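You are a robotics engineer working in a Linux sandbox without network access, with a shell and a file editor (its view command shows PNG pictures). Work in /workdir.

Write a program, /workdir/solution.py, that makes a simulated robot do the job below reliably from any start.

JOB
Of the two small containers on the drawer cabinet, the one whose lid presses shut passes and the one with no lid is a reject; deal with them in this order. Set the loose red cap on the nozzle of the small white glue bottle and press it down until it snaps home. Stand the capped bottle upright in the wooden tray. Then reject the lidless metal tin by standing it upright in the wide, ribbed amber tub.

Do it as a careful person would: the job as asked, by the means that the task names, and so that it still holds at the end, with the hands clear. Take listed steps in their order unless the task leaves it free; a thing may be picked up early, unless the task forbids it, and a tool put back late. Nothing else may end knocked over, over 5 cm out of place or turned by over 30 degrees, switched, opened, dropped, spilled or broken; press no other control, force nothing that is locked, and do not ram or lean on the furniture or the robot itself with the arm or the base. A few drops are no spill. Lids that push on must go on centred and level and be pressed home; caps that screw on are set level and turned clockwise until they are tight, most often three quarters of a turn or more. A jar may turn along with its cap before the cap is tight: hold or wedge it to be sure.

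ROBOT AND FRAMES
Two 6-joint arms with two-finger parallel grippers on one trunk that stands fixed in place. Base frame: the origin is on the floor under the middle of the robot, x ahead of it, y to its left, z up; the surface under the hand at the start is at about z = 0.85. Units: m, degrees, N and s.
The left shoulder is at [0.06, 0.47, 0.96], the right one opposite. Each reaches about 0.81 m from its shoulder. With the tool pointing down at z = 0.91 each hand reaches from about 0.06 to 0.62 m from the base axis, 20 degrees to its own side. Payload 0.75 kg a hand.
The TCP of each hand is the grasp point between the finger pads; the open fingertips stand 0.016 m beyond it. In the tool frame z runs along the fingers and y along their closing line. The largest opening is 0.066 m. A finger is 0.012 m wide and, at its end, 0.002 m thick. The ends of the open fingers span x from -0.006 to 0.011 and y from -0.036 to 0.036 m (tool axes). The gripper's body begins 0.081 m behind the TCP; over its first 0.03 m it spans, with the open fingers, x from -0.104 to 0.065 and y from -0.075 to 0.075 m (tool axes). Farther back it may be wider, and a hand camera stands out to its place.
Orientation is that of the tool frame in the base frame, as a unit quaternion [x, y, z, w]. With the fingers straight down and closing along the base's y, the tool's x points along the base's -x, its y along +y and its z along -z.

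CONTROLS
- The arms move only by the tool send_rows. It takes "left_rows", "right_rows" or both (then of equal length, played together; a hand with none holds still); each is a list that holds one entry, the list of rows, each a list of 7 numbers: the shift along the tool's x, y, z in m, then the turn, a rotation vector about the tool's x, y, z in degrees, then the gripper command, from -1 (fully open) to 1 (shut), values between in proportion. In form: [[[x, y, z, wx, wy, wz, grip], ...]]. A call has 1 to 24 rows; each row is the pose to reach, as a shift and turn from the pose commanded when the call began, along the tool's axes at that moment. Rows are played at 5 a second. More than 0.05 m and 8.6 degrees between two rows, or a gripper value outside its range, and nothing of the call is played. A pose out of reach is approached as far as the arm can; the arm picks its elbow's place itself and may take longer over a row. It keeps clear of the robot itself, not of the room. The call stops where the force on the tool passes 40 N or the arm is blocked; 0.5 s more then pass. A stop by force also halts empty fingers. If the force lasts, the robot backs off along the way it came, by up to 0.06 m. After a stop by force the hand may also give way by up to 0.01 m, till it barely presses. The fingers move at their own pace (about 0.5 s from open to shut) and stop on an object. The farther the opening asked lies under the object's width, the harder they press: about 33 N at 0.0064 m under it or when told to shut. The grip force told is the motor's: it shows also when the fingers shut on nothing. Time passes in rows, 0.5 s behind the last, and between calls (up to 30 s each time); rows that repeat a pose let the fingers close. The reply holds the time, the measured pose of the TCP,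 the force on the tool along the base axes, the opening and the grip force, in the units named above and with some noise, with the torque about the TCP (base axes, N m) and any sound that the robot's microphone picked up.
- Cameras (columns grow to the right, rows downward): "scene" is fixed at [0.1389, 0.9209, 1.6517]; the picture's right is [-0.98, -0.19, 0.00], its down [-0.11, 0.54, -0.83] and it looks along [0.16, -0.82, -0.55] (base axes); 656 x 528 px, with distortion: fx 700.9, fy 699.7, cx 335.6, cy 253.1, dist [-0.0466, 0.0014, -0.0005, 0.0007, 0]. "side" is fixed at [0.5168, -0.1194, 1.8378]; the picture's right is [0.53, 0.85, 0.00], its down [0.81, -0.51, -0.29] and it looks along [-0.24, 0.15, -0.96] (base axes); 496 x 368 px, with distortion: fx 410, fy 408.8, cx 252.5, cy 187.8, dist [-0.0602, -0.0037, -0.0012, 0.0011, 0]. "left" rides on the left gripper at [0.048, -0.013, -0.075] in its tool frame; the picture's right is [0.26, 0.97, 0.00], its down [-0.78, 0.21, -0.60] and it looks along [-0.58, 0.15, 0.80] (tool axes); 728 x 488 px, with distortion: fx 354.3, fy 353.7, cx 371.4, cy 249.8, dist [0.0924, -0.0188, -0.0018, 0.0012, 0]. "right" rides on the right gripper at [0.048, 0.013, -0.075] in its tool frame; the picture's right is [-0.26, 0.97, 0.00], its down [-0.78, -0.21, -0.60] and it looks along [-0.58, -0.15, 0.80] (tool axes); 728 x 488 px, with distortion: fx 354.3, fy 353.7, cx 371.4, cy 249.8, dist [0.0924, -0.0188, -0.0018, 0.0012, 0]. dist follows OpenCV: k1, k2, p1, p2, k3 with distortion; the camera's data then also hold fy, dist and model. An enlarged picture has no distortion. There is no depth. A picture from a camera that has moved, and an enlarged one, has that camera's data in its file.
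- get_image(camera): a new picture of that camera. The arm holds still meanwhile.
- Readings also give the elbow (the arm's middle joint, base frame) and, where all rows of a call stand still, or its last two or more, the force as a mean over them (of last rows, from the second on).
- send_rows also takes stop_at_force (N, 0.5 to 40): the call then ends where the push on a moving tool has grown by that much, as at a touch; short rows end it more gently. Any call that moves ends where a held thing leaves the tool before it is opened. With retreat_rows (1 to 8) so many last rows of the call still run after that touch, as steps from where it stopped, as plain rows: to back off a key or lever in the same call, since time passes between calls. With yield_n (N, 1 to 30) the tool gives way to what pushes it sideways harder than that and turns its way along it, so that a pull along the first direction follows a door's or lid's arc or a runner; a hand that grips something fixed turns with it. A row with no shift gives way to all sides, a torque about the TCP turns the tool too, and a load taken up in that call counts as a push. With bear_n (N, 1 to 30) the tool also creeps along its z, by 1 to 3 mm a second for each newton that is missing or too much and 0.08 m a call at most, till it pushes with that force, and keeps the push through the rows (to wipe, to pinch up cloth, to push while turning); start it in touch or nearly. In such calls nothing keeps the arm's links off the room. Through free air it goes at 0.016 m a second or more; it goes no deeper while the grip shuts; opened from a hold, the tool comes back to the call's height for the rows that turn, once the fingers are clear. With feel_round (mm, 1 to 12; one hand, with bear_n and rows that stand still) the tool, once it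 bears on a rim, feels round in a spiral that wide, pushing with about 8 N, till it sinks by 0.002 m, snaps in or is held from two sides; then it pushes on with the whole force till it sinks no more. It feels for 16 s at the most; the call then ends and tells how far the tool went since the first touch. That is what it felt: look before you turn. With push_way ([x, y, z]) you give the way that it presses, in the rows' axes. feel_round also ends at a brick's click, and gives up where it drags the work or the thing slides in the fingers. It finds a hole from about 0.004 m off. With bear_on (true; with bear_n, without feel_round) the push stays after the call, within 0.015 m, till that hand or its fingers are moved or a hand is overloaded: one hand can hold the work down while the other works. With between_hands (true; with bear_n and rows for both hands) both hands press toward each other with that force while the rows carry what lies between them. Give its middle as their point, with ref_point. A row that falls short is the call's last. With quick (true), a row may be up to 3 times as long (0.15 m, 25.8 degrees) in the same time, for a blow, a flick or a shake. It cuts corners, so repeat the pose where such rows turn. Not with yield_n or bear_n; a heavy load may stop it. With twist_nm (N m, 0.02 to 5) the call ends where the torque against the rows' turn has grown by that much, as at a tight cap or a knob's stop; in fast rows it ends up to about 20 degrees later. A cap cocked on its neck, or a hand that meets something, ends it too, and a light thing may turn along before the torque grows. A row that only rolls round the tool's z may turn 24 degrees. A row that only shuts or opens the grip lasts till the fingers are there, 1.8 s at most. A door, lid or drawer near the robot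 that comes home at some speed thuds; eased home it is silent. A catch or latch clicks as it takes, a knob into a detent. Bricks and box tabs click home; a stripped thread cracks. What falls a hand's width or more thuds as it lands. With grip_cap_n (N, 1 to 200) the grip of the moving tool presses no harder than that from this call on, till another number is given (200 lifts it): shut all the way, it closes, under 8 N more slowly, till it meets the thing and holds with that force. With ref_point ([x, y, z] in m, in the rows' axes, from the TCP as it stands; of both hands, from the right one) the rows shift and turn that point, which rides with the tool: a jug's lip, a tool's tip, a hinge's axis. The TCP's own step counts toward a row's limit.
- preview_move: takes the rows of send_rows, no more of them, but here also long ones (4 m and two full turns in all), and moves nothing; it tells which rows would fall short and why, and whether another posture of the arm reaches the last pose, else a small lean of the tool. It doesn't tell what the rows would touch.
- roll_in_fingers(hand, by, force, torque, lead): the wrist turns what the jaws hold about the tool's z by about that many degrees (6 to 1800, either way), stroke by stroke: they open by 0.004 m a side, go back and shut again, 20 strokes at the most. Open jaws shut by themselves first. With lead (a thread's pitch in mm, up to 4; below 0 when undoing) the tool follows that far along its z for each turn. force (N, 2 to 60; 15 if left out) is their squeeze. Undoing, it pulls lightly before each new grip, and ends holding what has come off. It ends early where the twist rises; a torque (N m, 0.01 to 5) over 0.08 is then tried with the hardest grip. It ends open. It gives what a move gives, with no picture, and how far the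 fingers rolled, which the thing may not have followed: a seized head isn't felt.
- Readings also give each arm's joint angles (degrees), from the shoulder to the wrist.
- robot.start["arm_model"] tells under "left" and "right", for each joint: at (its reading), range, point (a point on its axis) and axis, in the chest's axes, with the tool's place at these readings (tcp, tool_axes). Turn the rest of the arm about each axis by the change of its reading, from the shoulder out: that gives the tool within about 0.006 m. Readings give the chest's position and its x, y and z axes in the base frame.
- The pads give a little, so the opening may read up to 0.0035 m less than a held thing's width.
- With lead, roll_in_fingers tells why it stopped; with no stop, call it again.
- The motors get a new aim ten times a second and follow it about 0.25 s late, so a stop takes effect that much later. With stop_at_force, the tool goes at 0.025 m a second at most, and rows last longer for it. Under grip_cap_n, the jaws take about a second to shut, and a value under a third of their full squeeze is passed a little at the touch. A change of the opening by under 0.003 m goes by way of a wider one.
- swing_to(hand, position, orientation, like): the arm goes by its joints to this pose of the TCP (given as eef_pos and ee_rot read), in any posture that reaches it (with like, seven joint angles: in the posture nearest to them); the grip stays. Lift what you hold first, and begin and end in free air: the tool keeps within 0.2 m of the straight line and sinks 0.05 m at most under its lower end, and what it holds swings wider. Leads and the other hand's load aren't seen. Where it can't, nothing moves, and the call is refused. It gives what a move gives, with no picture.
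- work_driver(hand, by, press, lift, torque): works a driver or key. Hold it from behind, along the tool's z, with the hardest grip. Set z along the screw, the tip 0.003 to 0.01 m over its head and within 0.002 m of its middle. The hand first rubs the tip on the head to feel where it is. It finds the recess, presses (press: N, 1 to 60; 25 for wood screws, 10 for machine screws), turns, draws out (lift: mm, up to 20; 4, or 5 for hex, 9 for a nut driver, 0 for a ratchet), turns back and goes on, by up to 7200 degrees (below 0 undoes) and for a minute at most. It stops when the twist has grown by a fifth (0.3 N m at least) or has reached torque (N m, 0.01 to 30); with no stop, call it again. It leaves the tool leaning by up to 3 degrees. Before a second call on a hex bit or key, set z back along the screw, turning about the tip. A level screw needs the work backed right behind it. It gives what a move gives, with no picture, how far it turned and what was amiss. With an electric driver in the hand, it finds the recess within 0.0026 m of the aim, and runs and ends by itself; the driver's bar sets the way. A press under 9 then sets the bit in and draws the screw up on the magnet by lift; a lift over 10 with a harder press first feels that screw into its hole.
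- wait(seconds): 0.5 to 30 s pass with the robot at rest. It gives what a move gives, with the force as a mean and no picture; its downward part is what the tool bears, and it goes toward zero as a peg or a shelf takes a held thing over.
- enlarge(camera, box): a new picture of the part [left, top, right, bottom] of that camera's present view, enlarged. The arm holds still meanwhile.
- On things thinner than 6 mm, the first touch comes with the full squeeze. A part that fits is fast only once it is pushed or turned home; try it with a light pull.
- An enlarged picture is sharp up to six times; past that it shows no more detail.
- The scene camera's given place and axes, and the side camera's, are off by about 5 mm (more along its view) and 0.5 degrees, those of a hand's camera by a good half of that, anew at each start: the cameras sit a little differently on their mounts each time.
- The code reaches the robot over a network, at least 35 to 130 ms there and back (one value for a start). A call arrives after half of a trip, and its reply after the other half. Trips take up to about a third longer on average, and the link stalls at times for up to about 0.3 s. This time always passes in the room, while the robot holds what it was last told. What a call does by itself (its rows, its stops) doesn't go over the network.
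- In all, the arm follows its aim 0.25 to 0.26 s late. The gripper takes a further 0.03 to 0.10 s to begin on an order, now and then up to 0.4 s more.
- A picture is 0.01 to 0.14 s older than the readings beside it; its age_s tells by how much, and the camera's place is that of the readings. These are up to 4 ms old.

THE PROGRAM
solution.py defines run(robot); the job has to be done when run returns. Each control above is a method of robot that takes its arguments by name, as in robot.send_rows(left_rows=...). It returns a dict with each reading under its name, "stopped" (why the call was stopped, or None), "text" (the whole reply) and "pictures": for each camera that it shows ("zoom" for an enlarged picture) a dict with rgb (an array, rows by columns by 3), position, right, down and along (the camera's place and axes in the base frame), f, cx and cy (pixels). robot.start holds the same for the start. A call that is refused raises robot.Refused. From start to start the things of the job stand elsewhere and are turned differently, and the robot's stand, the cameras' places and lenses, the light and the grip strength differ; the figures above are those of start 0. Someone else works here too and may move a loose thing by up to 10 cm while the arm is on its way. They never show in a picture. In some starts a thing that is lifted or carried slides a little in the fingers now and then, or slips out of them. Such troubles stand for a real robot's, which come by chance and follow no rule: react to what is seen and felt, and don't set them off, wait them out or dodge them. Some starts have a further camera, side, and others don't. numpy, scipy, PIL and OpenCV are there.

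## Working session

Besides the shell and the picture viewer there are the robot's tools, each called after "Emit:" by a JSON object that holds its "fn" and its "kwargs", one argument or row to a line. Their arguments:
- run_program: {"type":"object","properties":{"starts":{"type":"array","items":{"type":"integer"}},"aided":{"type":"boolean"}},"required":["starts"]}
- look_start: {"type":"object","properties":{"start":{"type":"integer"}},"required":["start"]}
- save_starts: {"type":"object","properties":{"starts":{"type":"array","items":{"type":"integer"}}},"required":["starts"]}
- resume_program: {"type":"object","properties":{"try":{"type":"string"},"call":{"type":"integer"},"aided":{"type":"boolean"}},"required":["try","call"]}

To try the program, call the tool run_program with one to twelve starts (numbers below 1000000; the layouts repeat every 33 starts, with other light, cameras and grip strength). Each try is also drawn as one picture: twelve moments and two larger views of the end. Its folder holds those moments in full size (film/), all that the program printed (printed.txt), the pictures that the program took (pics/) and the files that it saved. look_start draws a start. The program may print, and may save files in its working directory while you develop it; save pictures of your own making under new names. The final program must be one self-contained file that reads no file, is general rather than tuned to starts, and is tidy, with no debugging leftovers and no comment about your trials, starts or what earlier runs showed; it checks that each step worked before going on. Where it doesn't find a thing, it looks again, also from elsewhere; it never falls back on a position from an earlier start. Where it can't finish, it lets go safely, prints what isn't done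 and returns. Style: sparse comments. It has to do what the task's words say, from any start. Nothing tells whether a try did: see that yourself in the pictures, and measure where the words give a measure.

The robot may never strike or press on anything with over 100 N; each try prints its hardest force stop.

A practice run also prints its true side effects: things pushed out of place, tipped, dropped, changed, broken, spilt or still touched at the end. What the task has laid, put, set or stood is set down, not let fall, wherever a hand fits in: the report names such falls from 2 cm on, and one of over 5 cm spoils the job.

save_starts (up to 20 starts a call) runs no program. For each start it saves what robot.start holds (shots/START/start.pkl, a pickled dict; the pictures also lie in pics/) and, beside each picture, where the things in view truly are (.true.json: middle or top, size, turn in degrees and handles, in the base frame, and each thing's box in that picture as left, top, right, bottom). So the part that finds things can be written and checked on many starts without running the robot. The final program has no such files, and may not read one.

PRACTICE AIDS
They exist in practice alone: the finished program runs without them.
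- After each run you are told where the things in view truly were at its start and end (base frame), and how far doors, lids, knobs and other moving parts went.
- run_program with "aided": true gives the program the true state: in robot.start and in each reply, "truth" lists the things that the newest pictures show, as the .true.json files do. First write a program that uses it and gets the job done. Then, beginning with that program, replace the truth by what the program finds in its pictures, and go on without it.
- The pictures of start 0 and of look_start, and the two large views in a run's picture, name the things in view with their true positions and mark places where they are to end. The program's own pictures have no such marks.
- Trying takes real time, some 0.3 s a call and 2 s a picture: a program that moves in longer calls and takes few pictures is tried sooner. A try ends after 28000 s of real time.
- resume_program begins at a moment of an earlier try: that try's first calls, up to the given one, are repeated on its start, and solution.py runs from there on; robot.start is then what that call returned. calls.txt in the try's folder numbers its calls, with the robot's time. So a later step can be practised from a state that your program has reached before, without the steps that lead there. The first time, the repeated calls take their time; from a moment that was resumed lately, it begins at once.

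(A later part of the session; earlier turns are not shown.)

View /workdir/v/a.png

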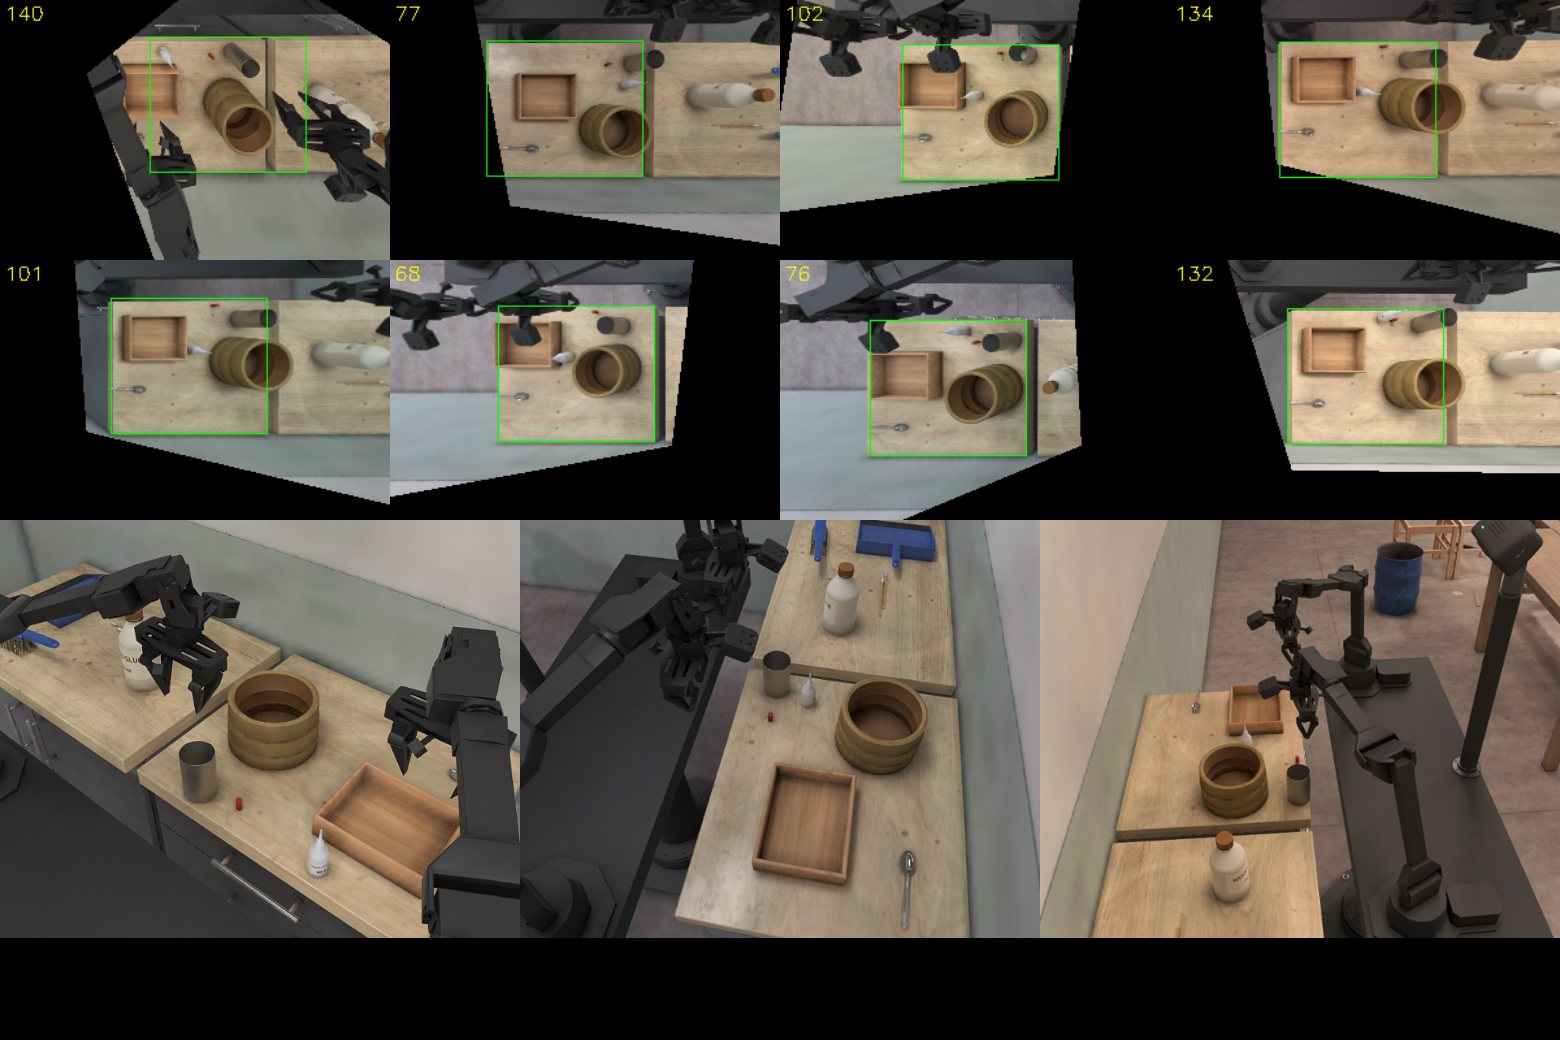

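```bash
cd /workdir; ls; wc -l src/*.py; cat src/d_search.py
```

```text
dev
pics
runs
shots
solution.py
src
src_old1
src_old2
src_old3
src_old4
src_old5
start0
v
  208 src/a_geom.py
  142 src/b_shapes.py
  185 src/c_view.py
  152 src/d_search.py
  109 src/e_bodies.py
  120 src/f_arm.py
  219 src/g_rig.py
  238 src/h_plan.py
  549 src/i_job.py
 1922 total


def ramp(x, low, high):
    return np.clip((x - low) / (high - low), 0, 1)


def likeness(view, shape):
    """How much each pixel has the colour of this thing."""
    red, blue, light = np.moveaxis(view.colour - view.wood.astype(np.float32), 2, 0)
    grey = 0.87 * blue - 0.5 * red
    if shape is CAP:
        return ramp(red + 0.8 * blue, 0.12, 0.35) * ramp(red, 0.1, 0.25)
    if shape in (BOTTLE, CAPPED):
        return ramp(grey, 0.05, 0.15) * ramp(light, -0.8, -0.45)
    if shape is TIN:
        return ramp(grey, 0.02, 0.1) * (0.4 + 0.6 * ramp(-light, 0.1, 0.5))
    if shape is TUB:
        return ramp(red - blue, 0.1, 0.22) * (0.3 + 0.7 * np.maximum(ramp(-light, 0.2, 0.5), ramp(-blue - red, 0.03, 0.12)))
    return ramp(red, 0.04, 0.09) * ramp(blue + 1.6 * red, -0.06, 0.02) * ramp(light, -1.0, -0.6)


def colour_scores(view, shape, like, places, R, least=0.6):
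    """For each place of the thing: its colour inside the outline less its colour just outside."""
    if shape is TRAY:
        inner = block(np.linspace(-0.07, 0.07, 4), np.linspace(-0.09, 0.09, 5), (0.02, 0.045))
        rim = np.linspace(-1, 1, 5)
        outer = np.vstack([block(rim * 0.07, (-0.135, 0.135), (0.025,)), block((-0.115, 0.115), rim * 0.09, (0.025,))])
        inner, outer = places[:, None] + inner @ R.T, places[:, None] + outer @ R.T
    else:
        sight = unit(places + R[:, 2] * shape.height / 2 - view.pose.p)
        u = unit(np.cross(R[:, 2], sight))
        v, w = np.cross(sight, u), np.cross(R[:, 2], u)
        spots = lambda a: places[:, None] + a[:, :1] * u[:, None] + a[:, 1:2] * w[:, None] + a[:, 2:] * R[:, 2]
        r, h = shape.radius, shape.height
        ring = np.c_[np.cos(np.arange(12) * np.pi / 6), np.sin(np.arange(12) * np.pi / 6), np.zeros(12)]
        if shape is TIN and R[2, 2] > 0.7:
            inner, outer = spots(np.vstack([0.8 * r * ring, 0.4 * r * ring[::2]]) + h * UP), spots(1.3 * r * ring + h * UP)
        else:
            z = np.linspace(0.42, 0.74, 5) * h if shape in (BOTTLE, CAPPED) else np.linspace(0.12, 0.9, 5) * h
            inner = spots(np.vstack([0.7 * shape.width_at(t) * ring[::2] + t * UP for t in z]))
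            gap = 0.15 * r + 0.002 + 1.5 * np.linalg.norm(places.mean(0) - view.pose.p) / view.f
            ends = (r * np.abs(sight @ R[:, 2]) + gap)[:, None] * v
            outer = np.concatenate([spots(block((-r - gap, r + gap), (0,), z)), (places - ends)[:, None],
                                    (places + h * R[:, 2] + ends)[:, None]], axis=1)
    means = []
    for points, share in ((inner, least), (outer, 0.4)):
        pixels = view.project(points)
        seen = view.sees(pixels)
        means.append((view.sample(like, pixels) * seen).sum(1) / np.maximum(seen.sum(1), share * seen.shape[1]))
    return means[0] - 0.7 * means[1]


def sharpest(view, shape, pose, shifts, step, others):
    """The pose, shifted to where its outline meets the most contrast; the shifts lie step apart."""
    points, _, normals, _ = outline(view, shape, pose, others)
    if len(points) < 12:
        return pose
    pixels = view.project(points[::2] + shifts[:, None])
    across = normals[::2] * max(0.6 * step * view.f / np.linalg.norm(pose.p - view.pose.p), 1.0)
    jump = (view.sample(view.colour, pixels + across) - view.sample(view.colour, pixels - across)) * [2.5, 2.5, 1]
    return pose.shifted(shifts[(ramp(np.linalg.norm(jump, axis=2), 0.03, 0.16) * view.sees(pixels)).sum(1).argmax()])


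def search(view, shape, middle, spread, attitudes, doubt, others, plane=np.eye(3)[:2], judge=lambda fit: fit.credit):
    """Best fit of the thing with its middle within spread of a point of the plane; attitudes are its possible axes."""
    like = likeness(view, shape)
    step = min(max(0.22 * shape.radius, 0.002), 0.012)
    a, b = (np.arange(-s, s + step / 2, step) for s in np.broadcast_to(spread, 2))
    grid = (middle + a[:, None, None] * plane[0] + b[None, :, None] * plane[1]).reshape(-1, 3)
    if shape is CAP:
        near = view.sample(cv2.dilate(like, np.ones((9, 9))), view.project(grid)) > 0.3
    else:
        near = np.ones(len(grid), bool)
    guesses = [(1.0, Pose(middle - attitudes[0][:, 2] * shape.height / 2, attitudes[0]))]
    for R in attitudes:
        places, score = grid - R[:, 2] * shape.height / 2, np.zeros(len(grid))
        if near.any():
            score[near] = colour_scores(view, shape, like, places[near], R)
        smooth = cv2.GaussianBlur(score.reshape(len(a), len(b)), (0, 0), 0.8)
        peaks = np.flatnonzero((smooth == maximum_filter(smooth, 7)).ravel() & (score > 0.2))
        guesses += [(score[k], Pose(places[k], R)) for k in peaks]

    def fitted(pose, slack):
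        fit = refine(view, shape, pose, doubt, slack * shape.radius + 0.002, others)
        fit.colour = colour_scores(view, shape, like, fit.pose.p[None], fit.pose.R)[0]
        fit.guess = Pose(fit.pose(shape.height / 2 * UP) - pose.axis * shape.height / 2, pose.R)
        return fit

    guesses, few = [pose for _, pose in sorted(guesses, key=lambda guess: -guess[0])], 5 + len(attitudes) // 3
    best = max((fitted(pose, slack) for pose in guesses[:few] for slack in (0.2, 0.07)), key=judge)
    if best.support < 0.85:
        shifts = block(*[np.arange(-15, 16) * step / 2] * 2, (0,))[:, :2] @ plane
        best = max([best] + [fitted(sharpest(view, shape, pose, shifts, step / 2, others), 0.07)
                             for pose in guesses[:few + 10]], key=judge)
    if 0.3 < best.support < 0.85:
        hops = [0.17 * shape.radius * (np.cos(a) * plane[0] + np.sin(a) * plane[1]) for a in np.arange(8) * np.pi / 4]
        best = max([best] + [fitted(best.guess.shifted(hop), 0.07) for hop in hops], key=judge)
    return best


def attitudes_of(shape, lying):
    if lying:
        return [pointing(yaw, 90) for yaw in range(0, 180 if shape in (CAP, TIN) else 360, 10)]
    return [rot_z(a) for a in np.radians(np.arange(-90, 90, 15))] if shape is TRAY else [np.eye(3)]


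def rim_sharpness(view, shape, pose, height, others):
    """How sharply the light changes where the mouth's rim would be, were it at this height; None out of sight."""
    if shape is CAP:
        radius, reach, arc = 0.003, 1.2, np.add.outer([-np.pi / 2, np.pi / 2], np.linspace(-0.4, 0.4, 10)).ravel()
    else:
        radius, reach, arc = 0.0313, 2.2, np.linspace(-1, 1, 20)
    eye = pose.inv()(view.pose.p)
    ring = lambda a: pose(np.c_[radius * np.cos(a), radius * np.sin(a), np.full(len(a), height)])
    arc = arc + np.arctan2(eye[1], eye[0])
    pixels, scale = view.project(ring(arc)), view.f / np.linalg.norm(eye - height * UP) * MM
    seen = view.sees(pixels) & ~hidden(ring(arc), view.pose.p, others)
    if seen.sum() < 8 or scale < 1.5:
        return None
    step, tangents = max(0.25 * scale, 0.6), unit(view.project(ring(arc + 0.01)) - pixels)
    across = np.arange(-reach * scale, reach * scale + step / 2, step)
    at = (pixels[:, None, None] + across[None, :, None, None] * (tangents[:, ::-1] * [1, -1])[:, None, None]
          + np.arange(-1, 2)[None, None, :, None] * step * tangents[:, None, None])
    light = view.sample(view.colour[..., 2], at).mean(2)
    return np.median(np.abs(light[:, 2:] - light[:, :-2]).max(1)[seen])


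def find_bench(view):
    """The middle of the cabinet's top: wood within its edges, and something else just beyond them."""
    step = 0.005
    xs, ys = np.arange(0.1, 1.0, step), np.arange(-0.7, 0.6, step)
    grid = block(xs, ys, (TABLE,)).reshape(len(xs), len(ys), 3)
    pixels = view.project(grid)
    off = np.linalg.norm((view.sample(view.colour, pixels) - view.wood) / [0.06, 0.08, 0.4], axis=2)
    wood = (1 - 2 * ramp(off, 0.6, 1.2)) * view.sees(pixels)
    within = lambda grown: cv2.boxFilter(wood, -1, [int(n) | 1 for n in 2 * (BENCH_HALF + grown)[::-1] / step],
                                         normalize=False, borderType=cv2.BORDER_CONSTANT)
    score = 2.1 * within(0) - within(0.02) - within(-0.02)
    return grid.reshape(-1, 3)[np.where(np.abs(grid - BENCH).max(2) < 0.15, score, -np.inf).argmax()]


def find_fingers(view, tool, opening):
    """Where the camera sees its own open fingers, which are dark against whatever lies behind them."""
    fingers = Fingers(opening)
    points, normals = fingers.edges(tool.inv()(view.pose.p))
    normals = unit((normals @ tool.R.T @ view.pose.R)[:, :2])
    shifts = block(*[np.arange(-11, 11.1, 1) * MM] * 3)
    pixels = view.project(tool(points)[None] + shifts[:, None])
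    light = view.colour[..., 2]
    step = np.clip(view.sample(light, pixels + 3 * normals) - view.sample(light, pixels - 3 * normals), -0.1, 0.5)
    shift = shifts[((step * view.sees(pixels)).mean(1) - 150 * (shifts ** 2).sum(1)).argmax()]
    return refine(view, fingers, tool.shifted(shift), freedom(0.004, 0.3), 0.0012)
```

```bash
cd /workdir; cat src/g_rig.py; cat dev/t_edge.py; cat dev/t_bench.py
```

```text
# ---------------------------------------------------------------- looking

class Rig:
    """The robot with its cameras, and all that is known about the things."""

    def __init__(self, robot):
        self.robot, self.filter, self.heard, self.bench = robot, Filter(), "", BENCH
        slots = iter(SLOTS)
        self.arms = {hand: Arm(self, hand, next(slots)) for hand in SIDE}
        self.things = [Thing(next(slots), shape) for shape in (TUB, TRAY, TIN, BOTTLE, CAP)]
        self.tub, self.tray, self.tin, self.bottle, self.cap = self.things
        for arm in self.arms.values():
            arm.read(robot.start)
            self.filter.reset(arm.slot, Arm.ERROR)
        pictures = robot.start["pictures"]
        self.cameras = {name: Camera(next(slots), name, pictures[name], self.arms.get(name))
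                        for name in ("scene", "side", "left", "right") if name in pictures}
        for camera in self.cameras.values():
            self.filter.reset(camera.slot, freedom(0.004, 0.3) if camera.arm else freedom(0.007, 0.5))

    def call(self, control, **arguments):
        reply = getattr(self.robot, control)(**arguments)
        self.heard += reply.get("heard") or ""
        if not reply.get("pictures"):
            for arm in self.arms.values():
                arm.read(reply)
        return reply

    def view(self, camera, things=()):
        """A new picture, enlarged round the things if any, placed as well as is known and with the robot masked."""
        if things:
            camera.lens.pose = camera.pose
            box = camera.lens.box_round(np.vstack([self.surroundings(camera, thing) for thing in things]))
            picture = self.call("enlarge", camera=camera.name, box=box)["pictures"]["zoom"]
        else:
            picture = self.call("get_image", camera=camera.name)["pictures"][camera.name]
        view = View(picture, camera.lens.wood)
        if camera.arm:
            joints = inverse(camera.name, view.pose * camera.told.inv(), camera.arm.joints)
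            if joints is not None and np.abs(joints - camera.arm.joints).max() < 1:
                camera.arm.moved_to(joints)
        return self.masked(view, camera)

    def surroundings(self, camera, thing):
        margin = 0.003 + 2 * self.blur(camera, thing)
        hull = thing.pose(thing.shape.hull())
        return np.vstack([hull + margin * way for way in np.vstack([camera.pose.R.T[:2], -camera.pose.R.T[:2]])])

    def masked(self, view, camera):
        view.pose, view.open = camera.pose, view.frame
        for arm in self.arms.values():
            parts = arm.tool(hand_parts(arm.hand, arm.opening))
            for part in parts[:2] if arm is camera.arm else parts:
                view.hide(part, 0.0005 + min(1.5 * self.blur(camera, arm), 0.003))
            if arm is not camera.arm:
                for centre, radius in zip(*arm_balls(arm.hand, arm.joints + arm.offsets)):
                    view.hide(centre + block(*[(-0.55 * radius, 0.55 * radius)] * 3), 0)
        return view

    def calibrate(self, camera, view):
        """Place a hand's camera by how it sees its own open fingers."""
        fit = find_fingers(view, camera.arm.tool, camera.arm.opening)
        camera.calibrated = fit.support > 0.93
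        if camera.calibrated:
            camera.local = fit.pose.inv() * view.pose
            self.filter.reset(camera.slot, freedom(0.0004, 0.2))

    def other(self, arm):
        return self.arms["left" if arm.hand == "right" else "right"]

    def known(self):
        return [thing for thing in self.things if thing.local]

    def others(self, thing):
        return [(t.shape, t.pose) for t in self.known() if t is not thing]

    def relation(self, camera, thing):
        return thing.motion(thing.middle) - camera.motion(thing.middle)

    def blur(self, camera, thing):
        """How far across the camera's view the thing may be from where it is expected."""
        across = camera.pose.R[:, :2].T
        return np.sqrt(np.linalg.eigvalsh(self.filter.doubt(across @ self.relation(camera, thing)[:3])).max())

    def in_sight(self, view, camera, thing, share=0.22):
        held = thing.arm and thing.arm is camera.arm
        return outline(view, thing.shape, thing.pose, self.others(thing))[3] > (0.5 if held else 1) * share

    def would_see(self, camera, thing, share=0.22):
        return self.in_sight(self.masked(camera.lens, camera), camera, thing, share)

    def learn(self, H, miss, noise):
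        step = self.filter.update(H, miss, noise)
        for body in [*self.arms.values(), *self.cameras.values(), *self.known()]:
            body.correct(step[body.slot])

    def absorb(self, view, camera, thing, fit):
        self.learn(self.relation(camera, thing), *measurement(view, thing, fit))
        self.masked(view, camera)

    def slack(self, camera, thing):
        """The covariance of what may have slipped unnoticed between the camera and the thing."""
        slack = Filter()
        slack.loosen(thing.slot, thing.play)
        for arm in {camera.arm, thing.arm} - {None} if camera.arm is not thing.arm else ():
            slack.loosen(arm.slot, Arm.ERROR / 2)
        return slack.spread

    def surprise(self, view, camera, thing, fit, slack=0):
        miss, noise = measurement(view, thing, fit)
        H = self.relation(camera, thing)
        spread = H @ (self.filter.spread + slack * self.slack(camera, thing)) @ H.T + noise
        return np.sqrt(miss @ np.linalg.solve(spread, miss))

    def confirm(self, view, camera, thing):
        """Fit the thing near where it is expected; says whether it is there."""
        shape, pose, others = thing.shape, thing.pose, self.others(thing)
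        off = self.blur(camera, thing)
        doubt = 4 * self.filter.doubt(self.relation(camera, thing)) + freedom(0.002, 1.5)
        fit = refine(view, shape, pose, doubt, min(2 * off + 0.001, 0.3 * shape.radius + 0.001), others)
        fit.colour = colour_scores(view, shape, likeness(view, shape), fit.pose.p[None], fit.pose.R, 0.1)[0]
        surprise = lambda fit, slack=0: self.surprise(view, camera, thing, fit, slack) if fit.support else np.inf
        judge = lambda fit: fit.merit * (1 - 0.4 * ramp(surprise(fit), 2, 7))
        sure = fit.support > 0.78 and surprise(fit) < 3
        if not sure:
            found = search(view, shape, thing.middle, 3 * off + 0.004 + 0.3 * shape.radius, [pose.R], doubt, others,
                           view.pose.R[:, :2].T, judge)
            fit = max(fit, found, key=judge)
        self.trace(view, camera, thing, fit)
        if not sure and (fit.support < 0.45 or fit.colour < 0.12):
            return False
        if fit.support < 0.62 + 0.18 * ramp(surprise(fit), 2.5, 6):
            return surprise(fit) < 4
        for slack in (0.002, 0.02, 0.1, 0.3, 1, 3):
            if surprise(fit, slack) < (2.5 if slack < 3 else 4):
                self.filter.spread += slack * self.slack(camera, thing)
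                self.absorb(view, camera, thing, fit)
                return True
        return False

    def trace(self, *a):
        pass

    def note(self, *a):
        pass

    def look(self, camera, things=()):
        """Confirm these things in an enlarged picture, or all in a whole one; says for each in sight if it is there."""
        view = self.view(camera, things)
        return {thing: self.confirm(view, camera, thing) for thing in things or self.known()
                if self.in_sight(view, camera, thing)}

    def on_bench(self, points):
        """How far points lie within the edges of the cabinet's top."""
        return (BENCH_HALF - np.abs(points - self.bench)[..., :2]).min(-1)

    def off_neighbour(self, points):
        """How far points are from the space over the next table, where tall things stand."""
        corner = self.bench + [0.08 - BENCH_HALF[0], BENCH_HALF[1] + 0.1, 0.2]
        return np.linalg.norm(np.maximum((points - corner) * [-1, -1, 1], 0), axis=-1)

    def floor(self, thing, point):
        """The height of what the thing would rest on at this point."""
        for box in (self.tub, self.tray):
            if box.local and thing not in (self.tub, self.tray) and box.shape.margin(box.pose.inv()(point)) > 0:
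                return TABLE + box.shape.floor
        return TABLE

    def put(self, thing, pose, sigma):
        """Take the thing as resting in the pose nearest to this one, give or take sigma metres."""
        middle, shape = pose(thing.pivot), thing.shape
        if lies(pose.R):
            R = pointing(np.degrees(np.arctan2(pose.axis[1], pose.axis[0])), 90)
            doubt = freedom([sigma, sigma, 0.1 * shape.radius], [3, 3, 10])
        else:
            R = align(pose.axis, np.sign(pose.axis[2]) * UP) @ pose.R
            doubt = freedom([sigma, sigma, 0.0003], [0.1, 0.1, 10])
        middle[2] = self.floor(thing, middle) + rest_height(shape, R)
        thing.local, thing.arm = Pose(middle - R @ thing.pivot, R), None
        self.filter.reset(thing.slot, doubt)

    def take(self, thing, arm):
        """From now on the thing rides with the arm."""
        relative = np.kron(np.eye(2), arm.tool.R.T) @ (thing.motion(thing.middle) - arm.motion(thing.middle))
        self.filter.redefine(thing.slot, relative)
        self.filter.loosen(thing.slot, freedom([0.0007, 0.002, 0.0007], [3, 0.7, 3]))
        thing.local, thing.arm = arm.tool.inv() * thing.pose, arm
        if thing.shape is CAP or not thing.upright:
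            H = np.zeros((2, STATE))
            H[0, thing.slot][1], H[1, thing.slot][3:] = 1, np.cross(thing.local.axis, [0, 1, 0])
            self.learn(H, -np.array([thing.local(thing.pivot)[1], thing.local.axis[1]]), np.diag([0.0004, 0.008]) ** 2)

    def lose(self, thing):
        if thing.local:
            thing.fallen |= bool(thing.arm)
            thing.last, thing.local, thing.arm = thing.middle, None, None

    def seek(self, view, camera, thing, middle, spread, attitudes):
        """Search the bench top round this point for the thing; a lying one may have rolled onto the next table."""
        lying = lies(attitudes[0])
        half = BENCH_HALF + (0.025 if camera.arm else 0.01)
        edges = self.bench[:2] - half, self.bench[:2] + half + [0, 0.11 * lying]
        low, high = np.maximum(middle[:2] - spread, edges[0]), np.minimum(middle[:2] + spread, edges[1])
        lean = 3 if camera.arm or lying else 0.3
        doubt = freedom([0.02, 0.02, 0.012 if camera.arm else 0.004], [lean, lean, 10])
        middle = np.r_[(low + high) / 2, TABLE + rest_height(thing.shape, attitudes[0])]
        if np.max(spread) < 0.05:
            middle[2] += self.floor(thing, middle) - TABLE
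        supported = lambda fit: np.array_equal(at := fit.pose(thing.pivot)[:2], np.clip(at, *edges))
        fit = search(view, thing.shape, middle, np.maximum((high - low) / 2, 0.01), attitudes, doubt, self.others(thing),
                     judge=lambda fit: fit.credit * supported(fit))
        self.trace(view, camera, thing, fit)
        return fit if supported(fit) else Fit(fit.pose)

    def adopt(self, view, camera, thing, fit):
        self.put(thing, fit.pose, 0.05)
        self.absorb(view, camera, thing, fit)
from viz import *
m=[]
for s in starts():
    b=find_bench(View(start(s)['pictures']['scene'])); T=truth(s)
    m.append((s%33,s,*(b[:2]*1e3),*[(BENCH_HALF-np.abs(tpose(T,n).p-b)[:2]).min()*1e3 for n in ('cap','bottle','tin')]))
m=np.array(sorted(m))
for k in range(23):
    x=m[m[:,0]==k]; print(k,x[:,2].astype(int),x[:,3].astype(int),x[:,4:].min(0).astype(int))
from viz import *; import sys
ims=[]
for s in map(int,sys.argv[1:]):
    r=start(s); v=View(r['pictures']['scene']); T=truth(s)
    xs,ys=np.arange(0.1,1.1,.005),np.arange(-.8,.7,.005)
    P=block(xs,ys,(TABLE,)).reshape(len(xs),len(ys),3); px=v.project(P)
    im=(v.sample(v.rgb,px)*v.sees(px)[...,None]).copy()
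    v=mkview(r,'scene'); c=find_bench(v); poly=c[:2]+BENCH_HALF*[[1,1],[1,-1],[-1,-1],[-1,1]]
    cv2.polylines(im,[np.rint((poly[:,::-1]-[ys[0],xs[0]])/.005).astype(np.int32)],True,(0,255,0),1)
    cv2.putText(im,str(s),(3,15),0,.5,(255,255,0)); ims.append(im); print(s,c[:2],end='; ')
sheet([cv2.resize(i,None,fx=1.3,fy=1.3) for i in ims],4,'/workdir/v/a.png')
```

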